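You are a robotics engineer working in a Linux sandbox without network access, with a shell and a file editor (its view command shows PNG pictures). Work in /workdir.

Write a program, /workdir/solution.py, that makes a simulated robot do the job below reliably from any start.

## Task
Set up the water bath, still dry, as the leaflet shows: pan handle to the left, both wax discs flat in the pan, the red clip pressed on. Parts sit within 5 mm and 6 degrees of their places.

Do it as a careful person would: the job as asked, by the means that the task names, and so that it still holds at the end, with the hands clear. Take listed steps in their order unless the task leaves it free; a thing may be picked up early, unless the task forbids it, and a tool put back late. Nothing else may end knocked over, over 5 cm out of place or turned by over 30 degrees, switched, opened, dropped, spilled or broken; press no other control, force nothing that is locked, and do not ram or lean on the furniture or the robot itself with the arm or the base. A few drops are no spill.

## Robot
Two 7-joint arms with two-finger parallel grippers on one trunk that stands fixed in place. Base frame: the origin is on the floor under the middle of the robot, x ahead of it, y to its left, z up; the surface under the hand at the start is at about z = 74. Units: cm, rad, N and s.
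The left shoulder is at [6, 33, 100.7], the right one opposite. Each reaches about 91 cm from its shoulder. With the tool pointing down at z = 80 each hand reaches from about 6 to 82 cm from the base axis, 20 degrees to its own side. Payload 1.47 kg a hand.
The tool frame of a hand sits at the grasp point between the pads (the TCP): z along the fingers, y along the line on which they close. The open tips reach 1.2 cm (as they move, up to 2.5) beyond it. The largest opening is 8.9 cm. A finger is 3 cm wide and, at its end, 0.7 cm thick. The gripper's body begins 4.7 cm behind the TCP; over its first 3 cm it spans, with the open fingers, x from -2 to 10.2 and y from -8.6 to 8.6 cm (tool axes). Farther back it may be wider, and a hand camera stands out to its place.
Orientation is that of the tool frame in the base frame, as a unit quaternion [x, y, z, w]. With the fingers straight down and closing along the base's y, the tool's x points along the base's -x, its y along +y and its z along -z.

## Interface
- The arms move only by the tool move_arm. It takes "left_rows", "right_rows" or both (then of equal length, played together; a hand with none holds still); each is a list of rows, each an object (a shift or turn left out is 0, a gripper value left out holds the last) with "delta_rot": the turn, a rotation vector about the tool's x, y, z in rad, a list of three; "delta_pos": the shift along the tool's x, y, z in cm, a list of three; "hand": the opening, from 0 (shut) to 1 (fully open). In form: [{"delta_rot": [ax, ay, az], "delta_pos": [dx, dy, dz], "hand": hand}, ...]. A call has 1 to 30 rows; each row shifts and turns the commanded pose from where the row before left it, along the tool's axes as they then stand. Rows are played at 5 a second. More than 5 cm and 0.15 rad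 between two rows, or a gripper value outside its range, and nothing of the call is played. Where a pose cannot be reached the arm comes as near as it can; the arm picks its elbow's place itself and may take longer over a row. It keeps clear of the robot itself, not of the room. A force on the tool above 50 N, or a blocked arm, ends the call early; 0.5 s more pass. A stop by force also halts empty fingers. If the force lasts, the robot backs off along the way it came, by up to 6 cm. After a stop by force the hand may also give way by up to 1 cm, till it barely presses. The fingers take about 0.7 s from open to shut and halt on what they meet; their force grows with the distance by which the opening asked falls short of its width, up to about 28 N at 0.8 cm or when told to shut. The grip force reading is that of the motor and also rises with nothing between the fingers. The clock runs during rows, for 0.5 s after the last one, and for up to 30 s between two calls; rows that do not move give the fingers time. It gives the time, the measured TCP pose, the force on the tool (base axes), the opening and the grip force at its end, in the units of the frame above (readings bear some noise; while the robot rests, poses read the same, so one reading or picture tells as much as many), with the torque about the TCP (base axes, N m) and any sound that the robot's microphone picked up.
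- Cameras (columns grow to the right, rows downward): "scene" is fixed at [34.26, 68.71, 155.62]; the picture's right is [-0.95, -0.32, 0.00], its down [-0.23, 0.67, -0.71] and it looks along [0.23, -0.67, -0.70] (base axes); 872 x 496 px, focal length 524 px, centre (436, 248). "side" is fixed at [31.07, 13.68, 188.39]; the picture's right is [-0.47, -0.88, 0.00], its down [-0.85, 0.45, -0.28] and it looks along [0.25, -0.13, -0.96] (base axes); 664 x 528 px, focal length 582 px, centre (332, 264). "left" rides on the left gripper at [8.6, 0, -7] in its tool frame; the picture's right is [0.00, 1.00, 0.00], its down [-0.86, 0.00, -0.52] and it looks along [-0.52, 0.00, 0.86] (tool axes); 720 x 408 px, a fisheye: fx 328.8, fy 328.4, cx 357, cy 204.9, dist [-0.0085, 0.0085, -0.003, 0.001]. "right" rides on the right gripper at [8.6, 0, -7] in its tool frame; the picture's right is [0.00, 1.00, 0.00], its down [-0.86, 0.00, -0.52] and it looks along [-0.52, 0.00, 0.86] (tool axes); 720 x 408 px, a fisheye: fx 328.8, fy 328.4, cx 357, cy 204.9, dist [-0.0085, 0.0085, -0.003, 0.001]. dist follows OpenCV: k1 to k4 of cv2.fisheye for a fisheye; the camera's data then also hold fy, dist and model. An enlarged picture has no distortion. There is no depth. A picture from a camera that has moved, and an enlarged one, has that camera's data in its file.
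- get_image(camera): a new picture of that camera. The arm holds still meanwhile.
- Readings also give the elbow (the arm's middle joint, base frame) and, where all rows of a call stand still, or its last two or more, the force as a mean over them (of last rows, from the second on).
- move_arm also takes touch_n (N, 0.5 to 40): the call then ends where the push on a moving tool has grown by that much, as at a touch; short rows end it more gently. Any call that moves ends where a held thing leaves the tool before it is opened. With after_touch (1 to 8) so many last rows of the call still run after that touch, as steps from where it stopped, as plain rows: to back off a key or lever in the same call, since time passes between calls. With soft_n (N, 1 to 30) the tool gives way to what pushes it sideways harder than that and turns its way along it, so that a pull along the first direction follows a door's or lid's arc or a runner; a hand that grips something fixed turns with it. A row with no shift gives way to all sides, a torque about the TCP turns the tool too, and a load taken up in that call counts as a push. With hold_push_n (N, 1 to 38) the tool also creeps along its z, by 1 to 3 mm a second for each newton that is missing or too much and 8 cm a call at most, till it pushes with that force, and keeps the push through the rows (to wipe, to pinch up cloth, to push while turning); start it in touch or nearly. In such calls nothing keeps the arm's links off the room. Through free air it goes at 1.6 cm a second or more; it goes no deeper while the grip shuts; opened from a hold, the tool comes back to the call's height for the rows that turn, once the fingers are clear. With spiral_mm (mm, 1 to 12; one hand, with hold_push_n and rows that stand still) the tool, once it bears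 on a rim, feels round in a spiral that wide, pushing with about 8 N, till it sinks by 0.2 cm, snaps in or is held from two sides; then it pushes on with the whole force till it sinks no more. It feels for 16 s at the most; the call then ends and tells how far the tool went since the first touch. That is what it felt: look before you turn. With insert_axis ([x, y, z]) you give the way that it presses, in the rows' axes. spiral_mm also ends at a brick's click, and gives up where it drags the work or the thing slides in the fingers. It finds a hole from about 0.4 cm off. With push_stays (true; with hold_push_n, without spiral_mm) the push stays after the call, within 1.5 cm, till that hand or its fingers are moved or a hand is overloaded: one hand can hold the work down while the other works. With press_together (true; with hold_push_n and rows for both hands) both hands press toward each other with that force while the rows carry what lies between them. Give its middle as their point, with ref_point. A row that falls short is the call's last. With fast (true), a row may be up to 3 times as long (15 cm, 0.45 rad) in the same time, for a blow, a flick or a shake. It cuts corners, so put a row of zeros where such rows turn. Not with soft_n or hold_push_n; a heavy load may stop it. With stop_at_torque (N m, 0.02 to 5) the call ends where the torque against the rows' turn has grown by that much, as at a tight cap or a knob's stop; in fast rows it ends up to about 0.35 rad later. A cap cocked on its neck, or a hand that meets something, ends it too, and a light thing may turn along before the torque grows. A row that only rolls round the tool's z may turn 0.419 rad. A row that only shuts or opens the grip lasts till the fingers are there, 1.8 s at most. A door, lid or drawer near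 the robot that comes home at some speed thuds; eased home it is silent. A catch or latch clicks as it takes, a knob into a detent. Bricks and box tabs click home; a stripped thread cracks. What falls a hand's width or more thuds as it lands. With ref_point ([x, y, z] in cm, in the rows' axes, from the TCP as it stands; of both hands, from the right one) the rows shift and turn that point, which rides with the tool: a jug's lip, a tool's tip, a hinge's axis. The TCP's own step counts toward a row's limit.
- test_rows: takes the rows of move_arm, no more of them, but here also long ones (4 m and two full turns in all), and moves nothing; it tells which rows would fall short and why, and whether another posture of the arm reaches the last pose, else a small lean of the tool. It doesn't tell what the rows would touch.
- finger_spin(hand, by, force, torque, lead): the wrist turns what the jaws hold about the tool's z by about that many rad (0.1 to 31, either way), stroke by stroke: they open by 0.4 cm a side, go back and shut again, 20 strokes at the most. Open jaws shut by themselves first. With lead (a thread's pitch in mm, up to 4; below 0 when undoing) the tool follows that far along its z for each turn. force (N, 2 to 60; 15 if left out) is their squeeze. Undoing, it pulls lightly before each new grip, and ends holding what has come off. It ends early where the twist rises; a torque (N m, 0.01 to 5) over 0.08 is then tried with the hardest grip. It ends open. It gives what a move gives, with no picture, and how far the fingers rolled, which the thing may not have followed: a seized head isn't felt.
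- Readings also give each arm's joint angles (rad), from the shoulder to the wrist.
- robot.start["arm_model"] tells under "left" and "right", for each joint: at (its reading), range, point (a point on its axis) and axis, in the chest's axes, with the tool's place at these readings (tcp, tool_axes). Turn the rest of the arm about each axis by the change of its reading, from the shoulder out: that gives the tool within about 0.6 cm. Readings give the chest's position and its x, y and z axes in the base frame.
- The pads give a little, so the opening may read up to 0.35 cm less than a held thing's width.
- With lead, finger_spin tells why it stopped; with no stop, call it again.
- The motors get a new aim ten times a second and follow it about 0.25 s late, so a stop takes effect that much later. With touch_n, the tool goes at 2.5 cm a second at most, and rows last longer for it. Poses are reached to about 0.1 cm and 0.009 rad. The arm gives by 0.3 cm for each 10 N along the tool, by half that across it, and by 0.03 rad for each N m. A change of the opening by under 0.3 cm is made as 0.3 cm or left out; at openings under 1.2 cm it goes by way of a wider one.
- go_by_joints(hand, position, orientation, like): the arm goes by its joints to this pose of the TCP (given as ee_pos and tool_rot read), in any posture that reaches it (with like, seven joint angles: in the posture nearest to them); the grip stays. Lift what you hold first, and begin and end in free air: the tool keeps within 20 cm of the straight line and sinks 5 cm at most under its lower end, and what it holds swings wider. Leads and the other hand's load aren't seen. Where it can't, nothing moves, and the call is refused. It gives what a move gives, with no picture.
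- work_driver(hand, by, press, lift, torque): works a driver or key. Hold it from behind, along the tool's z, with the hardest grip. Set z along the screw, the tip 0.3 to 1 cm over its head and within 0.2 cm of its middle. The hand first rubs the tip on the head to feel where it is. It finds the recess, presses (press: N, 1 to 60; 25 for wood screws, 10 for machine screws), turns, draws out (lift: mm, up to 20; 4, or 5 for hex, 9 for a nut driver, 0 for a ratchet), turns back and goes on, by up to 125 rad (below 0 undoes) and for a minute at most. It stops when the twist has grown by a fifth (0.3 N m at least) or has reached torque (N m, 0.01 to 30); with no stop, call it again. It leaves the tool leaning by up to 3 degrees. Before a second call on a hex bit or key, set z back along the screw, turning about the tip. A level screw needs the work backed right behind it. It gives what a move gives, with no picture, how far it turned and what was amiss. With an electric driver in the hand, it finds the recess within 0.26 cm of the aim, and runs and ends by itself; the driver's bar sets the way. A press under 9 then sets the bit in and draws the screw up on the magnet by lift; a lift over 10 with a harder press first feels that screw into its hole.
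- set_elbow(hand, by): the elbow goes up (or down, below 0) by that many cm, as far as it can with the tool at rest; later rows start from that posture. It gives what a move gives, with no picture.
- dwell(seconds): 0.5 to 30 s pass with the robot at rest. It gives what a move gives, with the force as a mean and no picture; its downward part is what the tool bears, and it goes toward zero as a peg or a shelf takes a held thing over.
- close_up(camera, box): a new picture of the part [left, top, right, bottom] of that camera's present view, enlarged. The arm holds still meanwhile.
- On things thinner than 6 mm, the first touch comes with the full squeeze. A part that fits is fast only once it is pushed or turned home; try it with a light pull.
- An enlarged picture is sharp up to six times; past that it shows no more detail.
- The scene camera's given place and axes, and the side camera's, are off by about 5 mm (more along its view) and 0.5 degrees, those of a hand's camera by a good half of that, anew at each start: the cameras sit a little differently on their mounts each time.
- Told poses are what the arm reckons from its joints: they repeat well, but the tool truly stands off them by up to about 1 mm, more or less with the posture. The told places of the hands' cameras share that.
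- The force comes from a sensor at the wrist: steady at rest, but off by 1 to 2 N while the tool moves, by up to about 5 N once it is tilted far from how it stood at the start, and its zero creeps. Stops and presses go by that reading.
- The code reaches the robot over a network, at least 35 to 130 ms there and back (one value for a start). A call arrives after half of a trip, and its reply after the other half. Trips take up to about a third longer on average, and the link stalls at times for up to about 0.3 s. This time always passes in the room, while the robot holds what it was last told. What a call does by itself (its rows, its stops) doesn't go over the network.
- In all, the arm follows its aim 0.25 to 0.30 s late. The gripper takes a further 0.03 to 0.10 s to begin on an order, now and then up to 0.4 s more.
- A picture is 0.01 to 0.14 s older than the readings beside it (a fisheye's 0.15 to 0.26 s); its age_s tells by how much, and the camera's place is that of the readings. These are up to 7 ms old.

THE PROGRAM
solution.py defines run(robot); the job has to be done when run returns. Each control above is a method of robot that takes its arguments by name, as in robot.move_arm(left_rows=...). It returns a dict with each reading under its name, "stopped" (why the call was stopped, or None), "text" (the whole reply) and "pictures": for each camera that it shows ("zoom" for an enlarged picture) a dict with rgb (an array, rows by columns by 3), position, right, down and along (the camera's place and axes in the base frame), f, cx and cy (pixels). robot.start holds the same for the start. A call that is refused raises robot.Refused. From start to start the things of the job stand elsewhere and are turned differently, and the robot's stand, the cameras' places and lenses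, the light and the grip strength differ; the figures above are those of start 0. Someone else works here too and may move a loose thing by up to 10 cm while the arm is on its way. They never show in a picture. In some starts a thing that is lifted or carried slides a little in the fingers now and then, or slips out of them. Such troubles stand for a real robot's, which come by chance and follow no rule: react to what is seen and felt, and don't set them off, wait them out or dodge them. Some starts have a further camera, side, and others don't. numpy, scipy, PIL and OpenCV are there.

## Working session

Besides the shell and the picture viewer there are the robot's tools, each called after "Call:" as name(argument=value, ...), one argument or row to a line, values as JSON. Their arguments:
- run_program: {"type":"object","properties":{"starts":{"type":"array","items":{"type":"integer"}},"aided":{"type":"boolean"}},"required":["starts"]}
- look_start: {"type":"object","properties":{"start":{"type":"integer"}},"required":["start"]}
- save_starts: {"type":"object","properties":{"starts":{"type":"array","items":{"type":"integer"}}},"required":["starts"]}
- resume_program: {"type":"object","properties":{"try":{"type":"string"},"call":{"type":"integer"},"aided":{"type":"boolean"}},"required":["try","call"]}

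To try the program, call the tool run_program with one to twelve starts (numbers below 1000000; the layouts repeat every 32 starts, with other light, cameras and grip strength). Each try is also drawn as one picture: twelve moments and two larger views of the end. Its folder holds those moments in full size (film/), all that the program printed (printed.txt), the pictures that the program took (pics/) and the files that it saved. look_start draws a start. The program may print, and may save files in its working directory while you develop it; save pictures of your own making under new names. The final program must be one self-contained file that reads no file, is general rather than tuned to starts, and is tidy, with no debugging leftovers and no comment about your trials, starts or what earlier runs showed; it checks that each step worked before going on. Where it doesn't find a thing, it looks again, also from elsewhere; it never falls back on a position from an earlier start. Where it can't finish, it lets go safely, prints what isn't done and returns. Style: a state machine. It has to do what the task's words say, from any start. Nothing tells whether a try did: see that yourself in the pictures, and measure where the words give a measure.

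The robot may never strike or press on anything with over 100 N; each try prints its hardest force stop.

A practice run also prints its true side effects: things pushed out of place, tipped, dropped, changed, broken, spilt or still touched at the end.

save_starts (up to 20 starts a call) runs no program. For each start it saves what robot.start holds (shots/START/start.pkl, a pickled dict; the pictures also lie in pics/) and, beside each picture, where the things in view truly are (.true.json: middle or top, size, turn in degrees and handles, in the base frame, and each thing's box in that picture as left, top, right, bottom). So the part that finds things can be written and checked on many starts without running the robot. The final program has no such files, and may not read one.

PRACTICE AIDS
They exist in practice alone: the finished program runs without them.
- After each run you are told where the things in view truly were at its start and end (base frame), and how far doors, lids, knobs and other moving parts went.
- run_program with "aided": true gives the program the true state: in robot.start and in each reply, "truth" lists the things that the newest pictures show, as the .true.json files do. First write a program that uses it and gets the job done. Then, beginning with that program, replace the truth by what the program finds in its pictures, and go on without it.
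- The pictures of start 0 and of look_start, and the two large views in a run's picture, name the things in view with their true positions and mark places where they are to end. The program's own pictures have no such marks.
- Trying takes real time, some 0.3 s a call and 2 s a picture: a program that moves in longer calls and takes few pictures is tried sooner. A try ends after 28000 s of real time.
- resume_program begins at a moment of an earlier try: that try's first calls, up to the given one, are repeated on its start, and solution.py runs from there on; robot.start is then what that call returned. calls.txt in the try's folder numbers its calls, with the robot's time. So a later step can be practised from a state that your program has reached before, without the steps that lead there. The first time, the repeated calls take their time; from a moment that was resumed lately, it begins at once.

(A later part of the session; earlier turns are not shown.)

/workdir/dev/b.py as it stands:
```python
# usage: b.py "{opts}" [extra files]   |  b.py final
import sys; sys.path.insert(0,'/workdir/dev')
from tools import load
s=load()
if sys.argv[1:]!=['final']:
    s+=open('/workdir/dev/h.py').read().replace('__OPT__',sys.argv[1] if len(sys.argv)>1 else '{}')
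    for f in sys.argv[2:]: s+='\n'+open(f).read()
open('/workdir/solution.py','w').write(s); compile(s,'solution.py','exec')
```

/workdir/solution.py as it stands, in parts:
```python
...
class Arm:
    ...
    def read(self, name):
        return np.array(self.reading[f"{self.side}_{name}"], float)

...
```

```bash
cd /workdir; grep -h "heard: snap" runs/*/dev.txt | sed 's/.*\] \[//; s/\]//' | awk '{print $3}' | sort -n | tr '\n' ' '; echo; grep -h "heard" runs/*/dev.txt | grep -o "heard: [a-z ,]*" | sort | uniq -c; grep -l "did not snap" runs/*/dev.txt; grep -A12 "PRESS" runs/057_start16[0-3]/dev.txt | head -40; awk '$1>=388 && $1<=404' runs/057_start161/joints.txt | awk '{print $1,$3,$4,$5,$(NF-2),$(NF-1),$NF}'
```

```text
2.6 16.2 16.2 16.7 17.1 17.4 17.8 17.8 17.9 18.1 18.4 18.4 18.9 19. 19. 19.1 19.2 19.2 20.1 20.1 20.4 20.9 21.3 21.7 22. 22.2 22.5 23. 23.4 23.9 24.2 24.4 24.5 24.5 24.7 24.8 25.1 25.4 25.7 25.8 25.9 25.9 26. 26.3 26.4 26.9 27.1 27.1 27.1 27.4 27.4 27.9 28.1 28.2 28.2 29.1 29.1 29.3 29.5 29.5 29.5 29.6 29.6 30. 30.2 30.5 31. 31.2 31.2 31.2 31.3 31.3 31.3 31.5 31.5 31.6 31.6 31.8 31.9 32. 32.3 32.6 32.9 33.3 34.8 35. 36. 36.1 36.6 36.7 36.8 751 
     92 heard: snap
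     13 heard: thud
runs/030_start1/dev.txt
runs/036_start1/dev.txt
runs/057_start160/dev.txt:#358 t722 w1210 cpu107 PRESS clip
runs/057_start160/dev.txt-   #361 move_arm stop: stopped in row 6 (right hand): touch [] [-0.1  0.   0.6]
runs/057_start160/dev.txt-   #370 move_arm stop:  ['heard: snap'] [-2.3 -2.2 25.8]
runs/057_start160/dev.txt-#375 t746 w1272 cpu108 REVIEW clip
runs/057_start160/dev.txt-  #381 inspect collar 0.87 [0.86 0.88] 327 d [ 0.01  0.03 -0.02  0.    0.    0.02] at [63.04 -6.81 86.4 ] tilt 0.0 hd 89.9
runs/057_start160/dev.txt-  #388 inspect pan 0.81 [0.81 0.81] 877 d [-0.    0.13 -0.07  0.    0.    0.12] at [63.11 -6.92 83.18] tilt 0.0 hd -89.3
runs/057_start160/dev.txt-  #394 inspect upper wax disc 0.82 [0.81 0.82] 242 d [ 0.03  0.09  0.03  0.   -0.   -0.  ] at [63.2  -7.11 85.2 ] tilt 0.0 hd 15.2
runs/057_start160/dev.txt-  #400 inspect clip 0.88 [0.86 0.89] 400 d [ 0.01 -0.03 -0.   -0.    0.   -0.13] at [ 63.16 -10.62  91.83] tilt 0.0 hd -89.4
runs/057_start160/dev.txt-#400 t788 w1325 cpu113 CHOOSE clip
runs/057_start160/dev.txt-#400 t788 w1325 cpu113 CHECK thermometer
runs/057_start160/dev.txt-  #407 inspect thermometer 0.73 [0.68 0.78] 371 d [ 0.32  0.36 -0.05 -0.56 -0.62 -0.07] at [ 56.73 -22.6   77.29] tilt 90.2 hd -134.7
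runs/057_start160/dev.txt-#407 t804 w1344 cpu114 PLAN thermometer
runs/057_start160/dev.txt-  plan True 1.9 r w3.78 g5.4 c0.5 sl36 at[ 57.48 -23.09  78.72] cam134 -> r w3.78 g4.5 c0.7 sl55 at[ 63.54 -11.18  95.91] cam-74
--
runs/057_start161/dev.txt:#387 t736 w1195 cpu104 PRESS clip
runs/057_start161/dev.txt-   #391 move_arm stop: stopped in row 8 (left hand): touch [] [0.2 0.4 0.1]
runs/057_start161/dev.txt-   #400 move_arm stop:  ['heard: snap'] [ 0.1 -1.8 23.4]
runs/057_start161/dev.txt-#405 t763 w1255 cpu104 REVIEW clip
runs/057_start161/dev.txt-  #411 inspect collar 0.88 [0.88 0.89] 313 d [ 0.01  0.02 -0.07 -0.    0.    0.01] at [63.26  7.79 86.43] tilt 0.0 hd 89.7
runs/057_start161/dev.txt-  #417 inspect pan 0.71 [0.67 0.74] 864 d [ 0.01 -0.04 -0.11  0.    0.    0.68] at [63.35  7.71 83.14] tilt 0.0 hd -89.8
runs/057_start161/dev.txt-  #423 inspect upper wax disc 0.84 [0.83 0.86] 241 d [ 0.03 -0.03  0.02 -0.    0.   -0.  ] at [63.37  7.88 85.21] tilt 0.0 hd 135.1
runs/057_start161/dev.txt-  #429 inspect clip 0.85 [0.85 0.86] 412 d [ 0.02  0.03  0.    0.    0.   -1.16] at [63.39  4.07 91.79] tilt 0.0 hd -90.9
runs/057_start161/dev.txt-#429 t803 w1306 cpu110 CHOOSE clip
runs/057_start161/dev.txt-#429 t803 w1306 cpu110 CHECK thermometer
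runs/057_start161/dev.txt-  #435 inspect thermometer 0.72 [0.69 0.77] 358 d [ 0.33 -0.03 -0.36  0.09  0.    0.53] at [74.53 23.05 77.2 ] tilt 90.3 hd -0.5
runs/057_start161/dev.txt-#435 t813 w1319 cpu111 PLAN thermometer
runs/057_start161/dev.txt-  plan True 2.7 l w3.78 g5.4 c1.2 sl35 at[74.52 23.93 78.64] cam-89 -> l w3.78 g4.5 c0.8 sl55 at[63.8   6.29 95.87] cam74
--
runs/057_start162/dev.txt:#381 t765 w1218 cpu107 PRESS clip
runs/057_start162/dev.txt-   #384 move_arm stop: stopped in row 8 (left hand): touch [] [-0.2 -0.6  0.7]
runs/057_start162/dev.txt-   #391 move_arm stop:  ['heard: snap'] [-2.3 -1.3 16.2]
runs/057_start162/dev.txt-#396 t785 w1269 cpu107 REVIEW clip
runs/057_start162/dev.txt-  #402 inspect collar 0.88 [0.88 0.87] 331 d [-0.02 -0.05  0.15 -0.   -0.   -0.06] at [68.12  8.16 86.44] tilt 0.0 hd 90.4
runs/057_start162/dev.txt-  #409 inspect pan 0.67 [0.67 0.67] 862 d [ 0.04 -0.04 -0.11 -0.   -0.    0.17] at [68.14  8.21 83.07] tilt 0.0 hd -90.8
runs/057_start162/dev.txt-  #416 inspect upper wax disc 0.86 [0.88 0.84] 228 d [ 0.03  0.05 -0.11 -0.    0.    0.  ] at [67.98  8.18 85.16] tilt 0.0 hd 44.4
runs/057_start162/dev.txt-  #423 inspect clip 0.81 [0.85 0.77] 439 d [ 0.01  0.01  0.07 -0.   -0.   -0.2 ] at [68.09  4.55 91.79] tilt 0.0 hd -91.0
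runs/057_start162/dev.txt-#423 t837 w1344 cpu124 CHOOSE clip
runs/057_start162/dev.txt-#423 t837 w1344 cpu124 CHECK thermometer
runs/057_start162/dev.txt-  #430 inspect thermometer 0.77 [0.73 0.81] 345 d [ 0.11 -0.21  0.21 -5.4   0.01 -2.2 ] at [71.25 27.47 77.23] tilt 90.3 hd -177.6
runs/057_start162/dev.txt-#430 t849 w1358 cpu125 PLAN thermometer
388 56.03 -50.01 111.09 0.1 0.5 -0.1
389 63.37 3.08 99.0 0.2 0.3 -0.4
390 63.38 3.06 97.06 0.4 0.0 -0.5
391 63.35 3.07 96.54 0.2 0.4 0.1
392 63.36 3.06 96.53 -0.2 0.5 2.2
393 63.38 3.05 96.53 -1.0 1.0 5.4
394 63.4 3.02 96.51 -0.6 0.1 7.9
395 63.39 3.01 96.5 0.3 -0.3 11.5
396 63.39 2.99 96.49 0.0 -0.5 13.2
397 63.42 2.99 96.47 -0.8 -0.9 16.4
398 63.42 3.0 96.47 -0.9 -1.2 18.3
399 63.39 3.03 96.46 0.0 -1.7 20.7
400 63.4 3.03 96.39 0.1 -1.8 23.4
401 63.37 3.1 96.47 0.7 0.0 -0.6
402 63.41 3.11 97.27 0.5 0.2 -0.9
404 63.36 3.03 99.06 0.2 -0.1 -0.8
```

```bash
cd /workdir; grep -h "!!" runs/05[3-7]_*/dev.txt | sed 's/\[(array.*//' | sed 's/row [0-9]*/row N/' | sort | uniq -c | sort -rn; cat dev/tools.py; cat dev/s.py; which flake8 pyflakes pylint pycodestyle; python3 -c "import pyflakes" 
```

```text
      5   !! Lost('the collar is not where it was') 
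      3   !! Lost('the thermometer is not where it was') 
      2   !! Trouble('the left arm stopped in row N (left hand): the held thing left the tool; the commanded pose is now the measured one') 
      2   !! Lost('the trivet is not where it was') 
      2   !! Lost('the fingers missed the lower wax disc') 
      1   !! Trouble('the right arm stopped in row N (right hand): the held thing left the tool; the commanded pose is now the measured one') 
      1   !! Trouble('the collar sits badly in the fingers') 
      1   !! Trouble('the clip catches on its way down') 
      1   !! Lost('the upper wax disc is not where it was') 
      1   !! Lost('the lower wax disc is not where it was') 
import sys,glob,pickle,os
def load(parts=None):
    src=''.join(open(f).read() for f in sorted(glob.glob('/workdir/src/*.py')) if parts is None or os.path.basename(f)[:2] in parts)
    return src
# short digest of dev.txt:  s.py RUN [RUN..]
import sys,glob,re
for pat in sys.argv[1:]:
  for f in sorted(glob.glob(f'/workdir/runs/{pat}*/dev.txt'),key=lambda f:int(re.search(r'start(\d+)',f)[1])):
    out=[]; name=''
    for l in open(f):
        l=l.rstrip()
        if l.startswith('#'):
            w=l.split(); name=' '.join(w[5:])[:5].strip()
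            if w[4] in('RECOVER','ADJUST','NUDGE'): out.append(f'{w[0]}{w[4][:3]}')
        elif l.startswith('  err'):
            v=re.findall(r'\[([^\]]*)\]',l)[1].split(); out.append(f'{name}:{float(v[0]):.2f}/{float(v[1]):.1f}')
        elif l.startswith('  plan False'): out.append(f'via({name})')
        elif l.startswith('  !!'): out.append('!!'+l[5:].split(' [(')[0][:110])
        elif l.startswith('  leaf'):
            if 'leaf False' in l or 'False_' in l or not l.endswith('[]'): out.append('SURVEY?'+l[:13]+l[l.rindex('['):])
        elif l.startswith('  *'): out.append(l[3:])
        elif l.startswith('end'): out.append(l)
        elif 'Traceback' in l: out.append('CRASH')
    print(f.split('/')[-2],' '.join(out))which: no flake8 in (/usr/local/sbin:/usr/local/bin:/usr/sbin:/usr/bin:/sbin:/bin)
which: no pyflakes in (/usr/local/sbin:/usr/local/bin:/usr/sbin:/usr/bin:/sbin:/bin)
which: no pylint in (/usr/local/sbin:/usr/local/bin:/usr/sbin:/usr/bin:/sbin:/bin)
which: no pycodestyle in (/usr/local/sbin:/usr/local/bin:/usr/sbin:/usr/bin:/sbin:/bin)
Traceback (most recent call last):
  File "<string>", line 1, in <module>
    import pyflakes
ModuleNotFoundError: No module named 'pyflakes'
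```

```bash
cd /workdir; grep -n "heard: snap" runs/*/dev.txt | grep -E " 2\.6\]|751"; grep -B8 -A6 "heard: snap.* 2\.6\]" runs/*/dev.txt | cut -c1-200 | head -40; grep -B6 -A3 "not where it was" runs/05[5-7]_*/dev.txt | cut -c1-190 | head -120
```

```text
runs/021_start5/dev.txt:27:  * 28 751 rel [  2.08   0.22   0.34   4.02 -18.8   -2.86] F [-1.8 -3.6 27.4] M [0.11 0.17 0.02] gap 2.4 |  ['heard: snap']
runs/025_start5/dev.txt:9:   #416 move_arm stop: stopped in row 1 (left hand): the arm was blocked; the commanded pose is now the measured one ['heard: snap'] [-1.6 -0.2  2.6]
runs/025_start5/dev.txt-#383 t0 w0 cpu0 PLACE clip
runs/025_start5/dev.txt-   #384 move_arm stop: stopped in row 17 (left hand): touch [] [-0.5 -0.5  0.5]
runs/025_start5/dev.txt-   #387 move_arm stop: stopped in row 19 (left hand): touch [] [-0.5 -0.4  0.9]
runs/025_start5/dev.txt-#390 t719 w18 cpu0 CHECK clip
runs/025_start5/dev.txt-  #397 inspect clip 0.89 [0.85 0.91] 354 d [ 0.03 -0.1   0.11 -2.99  1.3   0.  ] at [63.09 -0.89 91.91] tilt 3.2 hd -89.0
runs/025_start5/dev.txt-  err [0.04 0.02 0.11] [0.12 3.21]
runs/025_start5/dev.txt-#397 t727 w24 cpu1 PRESS clip
runs/025_start5/dev.txt-   #400 move_arm stop: stopped in row 7 (left hand): touch [] [-0.5 -0.4  0.4]
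runs/025_start5/dev.txt:   #416 move_arm stop: stopped in row 1 (left hand): the arm was blocked; the commanded pose is now the measured one ['heard: snap'] [-1.6 -0.2  2.6]
runs/025_start5/dev.txt-#419 t750 w64 cpu1 REVIEW clip
runs/025_start5/dev.txt-  #425 inspect collar 0.85 [0.87 0.83] 312 d [-0.    0.09  0.03  0.    0.    0.62] at [63.14  2.93 86.41] tilt 0.4 hd 90.0
runs/025_start5/dev.txt-  #432 inspect pan 0.69 [0.73 0.66] 734 d [ 0.08  0.01 -0.   -0.   -0.    0.64] at [63.07  2.83 83.14] tilt 0.4 hd -88.4
runs/025_start5/dev.txt-  #438 inspect upper wax disc 0.84 [0.82 0.87] 229 d [ 0.07 -0.01  0.09 -0.    0.   -0.  ] at [62.95  2.75 85.19] tilt 0.0 hd 30.3
runs/025_start5/dev.txt-  #444 inspect clip 0.87 [0.87 0.87] 442 d [ 0.08  0.02 -0.11  3.07 -0.93  0.99] at [63.17 -0.87 91.8 ] tilt 0.0 hd -88.1
runs/025_start5/dev.txt-#444 t784 w89 cpu4 CHOOSE clip
runs/056_start131/dev.txt-#243 t467 w985 cpu80 CHECK lower wax disc
runs/056_start131/dev.txt-  #249 inspect lower wax disc 0.76 [0.74 0.77] 249 d [-0.06 -0.01  0.08 -0.    0.    0.  ] at [52.34 16.9  75.35] tilt 0.0 hd 0.0
runs/056_start131/dev.txt-#249 t482 w1000 cpu81 PLAN lower wax disc
runs/056_start131/dev.txt-  plan True 0.2 l w5.18 g6.8 c0.0 sl0 at[52.34 16.9  77.95] cam90 -> l w5.18 g5.9 c0.2 sl0 at[62.98  3.14 93.37] cam-120
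runs/056_start131/dev.txt-#249 t482 w1001 cpu82 PICK lower wax disc
runs/056_start131/dev.txt-  #252 glance lower wax disc 0.1 [0.1] 127 d [0. 0. 0. 0. 0. 0.] at [52.34 16.9  75.35] tilt 0.0 hd 0.0
runs/056_start131/dev.txt:  !! Lost('the lower wax disc is not where it was') [(array([ 0.28,  0.27,  0.06,  2.15, -0.03,  0.72,  1.93]), array([52.32, 16.86, 82.4 ]))]
runs/056_start131/dev.txt-#252 t487 w1010 cpu82 RECOVER lower wax disc
runs/056_start131/dev.txt-#253 t490 w1016 cpu82 SURVEY lower wax disc
runs/056_start131/dev.txt-  leaf True cal [(np.True_, array([ 0.05, -0.  , -0.1 ,  0.06,  0.2 ,  0.37])), (np.True_, array([-0.13,  0.01,  0.38,  0.23, -0.17,  0.05]))] []
--
runs/056_start135/dev.txt-#166 t319 w672 cpu49 CHECK collar
runs/056_start135/dev.txt-  #173 inspect collar 0.83 [0.87 0.8 ] 543 d [ 0.12  0.08  0.31  0.1   0.1  -0.06] at [63.28 -1.96 86.39] tilt 0.0 hd -90.5
runs/056_start135/dev.txt-  err [0.01 0.19 0.31] [0.36 0.2 ]
runs/056_start135/dev.txt-#173 t330 w685 cpu50 CHOOSE collar
runs/056_start135/dev.txt-#173 t330 w685 cpu50 ADJUST collar
runs/056_start135/dev.txt-  #180 glance collar 0.34 [0.34] 245 d [0. 0. 0. 0. 0. 0.] at [63.28 -1.96 86.39] tilt 0.0 hd -90.5
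runs/056_start135/dev.txt:  !! Lost('the collar is not where it was') [(array([ 0.48,  0.52,  0.09,  1.43, -0.05,  1.2 , -1.52]), array([58.3 ,  1.  , 93.51]))]
runs/056_start135/dev.txt-#180 t348 w703 cpu51 RECOVER collar
runs/056_start135/dev.txt-#181 t350 w705 cpu51 SURVEY collar
runs/056_start135/dev.txt-  leaf True cal [(np.True_, array([ 0.19, -0.08,  0.21,  0.01, -0.36, -0.11])), (np.True_, array([-0.08,  0.26,  0.27,  0.05, -0.31,  0.04]))] []
runs/056_start135/dev.txt-#200 t380 w746 cpu55 REVIEW collar
runs/056_start135/dev.txt-  #208 inspect collar 0.88 [0.91 0.85] 543 d [-0.01  0.   -0.03 -0.   -0.    0.04] at [63.27 -1.96 86.36] tilt 0.0 hd -90.5
runs/056_start135/dev.txt-#208 t398 w770 cpu56 CHOOSE collar
runs/056_start135/dev.txt-#208 t398 w770 cpu56 ADJUST collar
runs/056_start135/dev.txt-  #213 glance collar 0.37 [0.37] 239 d [0. 0. 0. 0. 0. 0.] at [63.27 -1.96 86.36] tilt 0.0 hd -90.5
runs/056_start135/dev.txt:  !! Lost('the collar is not where it was') [(array([ 0.53,  0.59,  0.12,  1.32, -0.07,  1.23, -0.66]), array([57.57, -3.43, 93.52]))]
runs/056_start135/dev.txt-#213 t413 w791 cpu56 RECOVER collar
runs/056_start135/dev.txt-#214 t415 w794 cpu56 SURVEY collar
runs/056_start135/dev.txt-  leaf True cal [(np.True_, array([ 0.19, -0.08,  0.21,  0.01, -0.36, -0.11])), (np.True_, array([-0.08,  0.26,  0.27,  0.04, -0.31,  0.04]))] []
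runs/056_start135/dev.txt-#233 t441 w837 cpu61 REVIEW collar
runs/056_start135/dev.txt-  #242 inspect collar 0.88 [0.92 0.85] 543 d [-0.01 -0.01  0.02  0.   -0.   -0.01] at [63.26 -1.97 86.38] tilt 0.0 hd -90.5
runs/056_start135/dev.txt-#242 t460 w863 cpu61 CHOOSE collar
runs/056_start135/dev.txt-#242 t460 w863 cpu61 ADJUST collar
runs/056_start135/dev.txt-  #247 glance collar 0.39 [0.39] 236 d [0. 0. 0. 0. 0. 0.] at [63.26 -1.97 86.38] tilt 0.0 hd -90.5
runs/056_start135/dev.txt:  !! Lost('the collar is not where it was') [(array([ 0.47,  0.71, -0.01,  1.16,  0.  ,  1.27,  0.19]), array([64.78,  3.71, 92.11]))]
runs/056_start135/dev.txt-#247 t475 w880 cpu62 RECOVER collar
runs/056_start135/dev.txt-#248 t478 w885 cpu62 SURVEY collar
runs/056_start135/dev.txt-  leaf True cal [(np.True_, array([ 0.19, -0.08,  0.21,  0.01, -0.36, -0.11])), (np.True_, array([-0.08,  0.26,  0.27,  0.04, -0.31,  0.04]))] []
--
runs/056_start136/dev.txt-#85 t182 w400 cpu40 CHECK thermometer
runs/056_start136/dev.txt-  #91 inspect thermometer 0.79 [0.77 0.8 ] 364 d [-0.28  0.38 -0.01  0.21 -0.78 -0.01] at [52.48 -6.45 77.16] tilt 90.3 hd -77.1
runs/056_start136/dev.txt-#91 t192 w424 cpu41 PLAN thermometer
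runs/056_start136/dev.txt-  plan False 0.5 l w3.78 g5.4 c0.5 sl6 at[53.03 -6.18 78.22] cam-165 -> l w3.78 g4.5 c0.0 sl0 at[51.26 -6.24 78.13] cam-45
runs/056_start136/dev.txt-#91 t192 w435 cpu52 PICK thermometer
runs/056_start136/dev.txt-  #98 glance thermometer 0.18 [0.18] 193 d [0. 0. 0. 0. 0. 0.] at [52.48 -6.45 77.16] tilt 90.3 hd -77.1
runs/056_start136/dev.txt:  !! Lost('the thermometer is not where it was') [(array([ 0.36,  0.57,  0.37,  1.7 , -0.18,  0.83, -2.09]), array([52.96, -5.51, 83.99]))]
runs/056_start136/dev.txt-#98 t221 w466 cpu52 RECOVER thermometer
runs/056_start136/dev.txt-#99 t224 w469 cpu52 SURVEY thermometer
runs/056_start136/dev.txt-  leaf True cal [(np.True_, array([ 0.25, -0.08, -0.04,  0.05,  0.19,  0.24])), (np.True_, array([ 0.25,  0.02, -0.2 ,  0.06,  0.09, -0.22]))] []
--
runs/056_start140/dev.txt-#252 t498 w960 cpu79 CHECK upper wax disc
runs/056_start140/dev.txt-  #259 inspect upper wax disc 0.88 [0.89 0.86] 258 d [ 0.01  0.01 -0.03  0.02 -0.29  0.  ] at [66.06 18.09 75.46] tilt 0.0 hd -75.1
runs/056_start140/dev.txt-#259 t515 w981 cpu80 PLAN upper wax disc
runs/056_start140/dev.txt-  plan True 0.3 l w5.18 g6.8 c0.0 sl8 at[66.24 18.23 78.22] cam37 -> l w5.18 g5.9 c0.2 sl8 at[63.05 -1.66 93.52] cam98
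runs/056_start140/dev.txt-#259 t515 w982 cpu80 PICK upper wax disc
runs/056_start140/dev.txt-  #262 glance upper wax disc 0.01 [0.01] 128 d [0. 0. 0. 0. 0. 0.] at [66.06 18.09 75.46] tilt 0.0 hd -75.1
runs/056_start140/dev.txt:  !! Lost('the upper wax disc is not where it was') [(array([ 0.32,  0.75, -0.19,  1.33,  0.24,  1.19,  0.73]), array([66.93, 18.74, 84.16]))]
runs/056_start140/dev.txt-#262 t519 w989 cpu80 RECOVER upper wax disc
runs/056_start140/dev.txt-#263 t523 w992 cpu80 SURVEY upper wax disc
runs/056_start140/dev.txt-  leaf True cal [(np.True_, array([ 0.12, -0.19,  0.04,  0.16, -0.02, -0.09])), (np.True_, array([ 0.02,  0.1 , -0.32,  0.26, -0.21, -0.21]))] []
--
runs/056_start141/dev.txt-#61 t130 w292 cpu35 CHECK thermometer
runs/056_start141/dev.txt-  #69 inspect thermometer 0.64 [0.54 0.72] 357 d [-0.3   0.34  0.03  0.5  -0.37  0.07] at [ 72.02 -16.12  77.27] tilt 90.7 hd -48.1
runs/056_start141/dev.txt-#69 t150 w321 cpu38 PLAN thermometer
runs/056_start141/dev.txt-  plan False 1.6 r w3.78 g4.6 c1.6 sl3 at[ 72.34 -15.59  78.33] cam-127 -> r w3.78 g4.5 c0.0 sl0 at[ 63.12 -25.84  78.34] cam90
runs/056_start141/dev.txt-#69 t150 w329 cpu45 PICK thermometer
runs/056_start141/dev.txt-  #73 glance thermometer 0.22 [0.22] 192 d [0. 0. 0. 0. 0. 0.] at [ 72.02 -16.12  77.27] tilt 90.7 hd -48.1
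runs/056_start141/dev.txt:  !! Lost('the thermometer is not where it was') [(array([ 0.4 ,  0.88, -0.2 ,  1.11,  0.1 ,  1.14,  2.44]), array([ 72.09, -15.38,  84.26]))]
runs/056_start141/dev.txt-#73 t162 w345 cpu45 RECOVER thermometer
runs/056_start141/dev.txt-#74 t166 w350 cpu45 SURVEY thermometer
runs/056_start141/dev.txt-  leaf True cal [(np.True_, array([ 0.1 ,  0.09,  0.73, -0.05, -0.32, -0.24])), (np.True_, array([ 0.01,  0.29,  0.29,  0.28, -0.06, -0.09]))] []
--
runs/056_start141/dev.txt-  err [-0.07 -0.11  0.35] [0.37 2.22]
runs/056_start141/dev.txt-#421 t842 w1516 cpu137 PRESS clip
runs/056_start141/dev.txt-   #424 move_arm stop: stopped in row 8 (right hand): touch [] [ 0.5 -0.3  1.8]
runs/056_start141/dev.txt-   #435 move_arm stop:  ['heard: snap'] [ 0.4 -3.6 28.2]
runs/056_start141/dev.txt-#440 t868 w1581 cpu138 REVIEW clip
runs/056_start141/dev.txt-  #447 inspect collar 0.63 [0.4 0.8] 323 d [0. 0. 0. 0. 0. 0.] at [68.05 -2.12 86.53] tilt 0.8 hd 91.1
runs/056_start141/dev.txt:  !! Lost('the collar is not where it was') [(array([-0.11,  0.58,  0.24,  1.42,  0.88,  1.21, -1.83]), array([ 68.03, -11.08,  99.74]))]
runs/056_start141/dev.txt-#447 t876 w1598 cpu141 RECOVER clip
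runs/056_start141/dev.txt-#448 t880 w1602 cpu141 SURVEY clip
runs/056_start141/dev.txt-  leaf True cal [(np.True_, array([ 0.11,  0.11,  0.72,  0.06, -0.38, -0.26])), (np.True_, array([-0.01,  0.27,  0.3 ,  0.18,  0.01, -0.11]))] []
--
runs/056_start141/dev.txt-#559 t1093 w1915 cpu163 CHECK thermometer
runs/056_start141/dev.txt-  #566 inspect thermometer 0.78 [0.63 0.89] 208 d [-0.05  0.09  0.25  0.27  0.13  0.  ] at [68.06 -4.75 95.27] tilt 0.0 hd 89.4
runs/056_start141/dev.txt-  err [-0.08  0.01  0.25] [0.27 0.  ]
runs/056_start141/dev.txt-#566 t1105 w1926 cpu164 CHOOSE thermometer
runs/056_start141/dev.txt-#566 t1105 w1926 cpu164 REVIEW thermometer
runs/056_start141/dev.txt-  #573 inspect collar 0.63 [0.39 0.82] 317 d [0. 0. 0. 0. 0. 0.] at [67.9  -1.96 86.5 ] tilt 0.8 hd 90.6
runs/056_start141/dev.txt:  !! Lost('the collar is not where it was') [(array([-0.23,  0.6 ,  0.41,  1.43,  0.78,  1.16, -1.78]), array([ 67.86, -10.89,  99.65]))]
runs/056_start141/dev.txt-#573 t1117 w1941 cpu168 RECOVER thermometer
runs/056_start141/dev.txt-#574 t1121 w1944 cpu168 SURVEY thermometer
runs/056_start141/dev.txt-  leaf True cal [(np.True_, array([ 0.11,  0.11,  0.72,  0.05, -0.39, -0.26])), (np.True_, array([-0.01,  0.27,  0.3 ,  0.18,  0.  , -0.12]))] []
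--
runs/057_start145/dev.txt-#120 t251 w467 cpu61 CHECK trivet
runs/057_start145/dev.txt-  #126 inspect trivet 0.77 [0.77 0.77] 617 d [ 0.04  0.02 -0.01  0.    0.   -0.01] at [51.82 43.74 75.36] tilt 0.0 hd 51.3
runs/057_start145/dev.txt-#126 t263 w485 cpu63 PLAN trivet
runs/057_start145/dev.txt-  plan True 0.4 l w7.58 g8.9 c0.1 sl0 at[52.19 44.21 77.24] cam51 -> l w7.58 g8.3 c0.3 sl0 at[63.56  8.38 83.63] cam30
runs/057_start145/dev.txt-#126 t263 w486 cpu63 PICK trivet
runs/057_start145/dev.txt-  #129 glance trivet 0.14 [0.14] 290 d [0. 0. 0. 0. 0. 0.] at [51.82 43.74 75.36] tilt 0.0 hd 51.3
runs/057_start145/dev.txt:  !! Lost('the trivet is not where it was') [(array([ 0.2 ,  0.27, -0.44,  2.2 ,  0.18,  0.7 ,  0.53]), array([52.22, 44.21, 81.79]))]
runs/057_start145/dev.txt-#129 t267 w494 cpu64 RECOVER trivet
runs/057_start145/dev.txt-#130 t270 w498 cpu64 SURVEY trivet
runs/057_start145/dev.txt-  leaf True cal [(np.True_, array([ 0.12, -0.03,  0.23, -0.09, -0.18,  0.21])), (np.True_, array([-0.41,  0.13, -0.32,  0.24,  0.15, -0.1 ]))] []
--
runs/057_start146/dev.txt-#97 t189 w363 cpu37 CHECK trivet
runs/057_start146/dev.txt-  #104 inspect trivet 0.81 [0.82 0.79] 616 d [-0.04  0.15 -0.24 -0.22  0.28  0.2 ] at [48.65 31.66 75.2 ] tilt 11.2 hd -171.2
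runs/057_start146/dev.txt-#104 t203 w385 cpu39 PLAN trivet
runs/057_start146/dev.txt-  plan True 0.8 l w7.58 g8.9 c0.0 sl7 at[49.12 31.49 77.34] cam129 -> l w7.58 g8.3 c0.6 sl8 at[62.39 -6.69 83.85] cam-30
runs/057_start146/dev.txt-#104 t203 w386 cpu39 PICK trivet
runs/057_start146/dev.txt-  #108 glance trivet 0.09 [0.09] 299 d [0. 0. 0. 0. 0. 0.] at [48.65 31.66 75.2 ] tilt 11.2 hd -171.2
runs/057_start146/dev.txt:  !! Lost('the trivet is not where it was') [(array([ 0.53,  0.21, -0.54,  2.27,  0.27,  0.8 ,  2.03]), array([49.51, 31.85, 81.86]))]
runs/057_start146/dev.txt-#108 t215 w406 cpu40 RECOVER trivet
runs/057_start146/dev.txt-#109 t218 w409 cpu40 SURVEY trivet
runs/057_start146/dev.txt-  leaf True cal [(np.True_, array([ 0.08,  0.14,  0.27, -0.29,  0.09,  0.04])), (np.True_, array([-0.09, -0.06,  0.49,  0.09, -0.  ,  0.02]))] []
--
runs/057_start165/dev.txt-#379 t665 w1109 cpu76 CHECK thermometer
runs/057_start165/dev.txt-  #387 inspect thermometer 0.8 [0.85 0.75] 351 d [-0.31  0.22 -0.07  1.6  -0.75 -0.48] at [64.49 19.66 77.14] tilt 89.8 hd 152.5
runs/057_start165/dev.txt-#387 t683 w1127 cpu77 PLAN thermometer
```

```bash
cd /workdir; cp -r src tmp/src_bak10; python3 dev/b.py final; awk 'length>110' solution.py | wc -l; awk 'length>120 {print FILENAME": "FNR": "length}' solution.py; python3 - <<'E'
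import ast,re,collections
src=open('solution.py').read(); t=ast.parse(src)
names=collections.Counter(re.findall(r'[A-Za-z_][A-Za-z_0-9]*',src))
defs=[]
for n in ast.walk(t):
    if isinstance(n,(ast.FunctionDef,ast.ClassDef)): defs.append(n.name)
    elif isinstance(n,ast.Name) and isinstance(n.ctx,ast.Store): defs.append(n.id)
    elif isinstance(n,ast.Attribute) and isinstance(n.ctx,ast.Store): defs.append(n.attr)
    elif isinstance(n,ast.alias): defs.append(n.asname or n.name)
    elif isinstance(n,ast.arg): defs.append(n.arg)
print('once:',sorted({d for d in defs if names[d]<2}))
# attributes stored but never loaded
loads={n.attr for n in ast.walk(t) if isinstance(n,ast.Attribute) and isinstance(n.ctx,ast.Load)}
print('attrs never loaded:',{n.attr for n in ast.walk(t) if isinstance(n,ast.Attribute) and isinstance(n.ctx,ast.Store)}-loads)
for c in ast.walk(t):
    if isinstance(c,ast.ClassDef):
        for s in c.body:
            if isinstance(s,ast.AnnAssign) and s.target.id not in loads: print('field',c.name,s.target.id)
            if isinstance(s,ast.FunctionDef) and s.name not in loads and not s.name.startswith('__') and c.name!='Job': print('method',c.name,s.name)
for f in ast.walk(t):
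    if isinstance(f,ast.FunctionDef):
        st={n.id for n in ast.walk(f) if isinstance(n,ast.Name) and isinstance(n.ctx,ast.Store)}|{a.arg for a in f.args.args}
        ld={n.id for n in ast.walk(f) if isinstance(n,ast.Name) and isinstance(n.ctx,ast.Load)}
        u={x for x in st-ld if not x.startswith('_') and x!='self'}
        if u: print('unused local',f.name,u)
print(sum(1 for f in ast.walk(t) if isinstance(f,ast.FunctionDef)),'functions', [f.name for f in ast.walk(t) if isinstance(f,ast.FunctionDef) and not ast.get_docstring(f) and f.end_lineno-f.lineno>8])
E
grep -n "^# ----" -B3 solution.py | grep -v "^--" | head -80
```

```text
28
once: ['_way', 'adjust', 'align', 'carry', 'check', 'choose', 'finish', 'heading', 'nudge', 'on_level', 'plan', 'recover', 'review']
attrs never loaded: {'spread'}
method View on_level
field Fit spread
unused local sweep {'part'}
238 functions ['finger_solids', 'edges', 'slice', '__init__', '__init__', '_try', 'find_fixtures', 'run', 'plan', 'pick']
18-from scipy.spatial.transform import Rotation
19-
20-
21:# ---------------------------------------------------------------------------------------------
22-# Poses and solids
23:# ---------------------------------------------------------------------------------------------
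318-            least = min(least, gap)
319-    return least
320-
321:# ---------------------------------------------------------------------------------------------
322-# The things and the hand.  A part's origin is the middle of its foot.  In the finished bath all
323-# parts have the warmer's axes: x to the robot's right, y away from it.
324:# ---------------------------------------------------------------------------------------------
434-    return _hand_shape(round(float(gap), 1), True)
435-
436-
437:# ---------------------------------------------------------------------------------------------
438-# Fitting shapes to pictures
439:# ---------------------------------------------------------------------------------------------
621-    return fit
622-
623-
624:# ---------------------------------------------------------------------------------------------
625-# Searching for things
626:# ---------------------------------------------------------------------------------------------
869-                          odd_stances=leaning((180,), 1) + leaning((66, 77), 72))
870-
871-
872:# ---------------------------------------------------------------------------------------------
873-# Arms
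874:# ---------------------------------------------------------------------------------------------
1110-        self.camera_error = self.camera_error @ nudged(np.eye(4), step, fingers)
1111-
1112-
1113:# ---------------------------------------------------------------------------------------------
1114-# The parts, their grasps and their places
1115:# ---------------------------------------------------------------------------------------------
1410-        return np.all(np.less([part.errors(self.seat(part, share)) for share in (0, 1)], (most_distance, most_angle)))
1411-
1412-
1413:# ---------------------------------------------------------------------------------------------
1414-# Planning
1415:# ---------------------------------------------------------------------------------------------
1781-    return [tools[k] for k in np.unravel_index(pairs.argmin(), pairs.shape) if np.isfinite(pairs.min())]
1782-
1783-
1784:# ---------------------------------------------------------------------------------------------
1785-# Skills
1786:# ---------------------------------------------------------------------------------------------
2190-        self.withdraw(self.scene.things())
2191-
2192-
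2193:# ---------------------------------------------------------------------------------------------
2194-# The job
2195:# ---------------------------------------------------------------------------------------------
```

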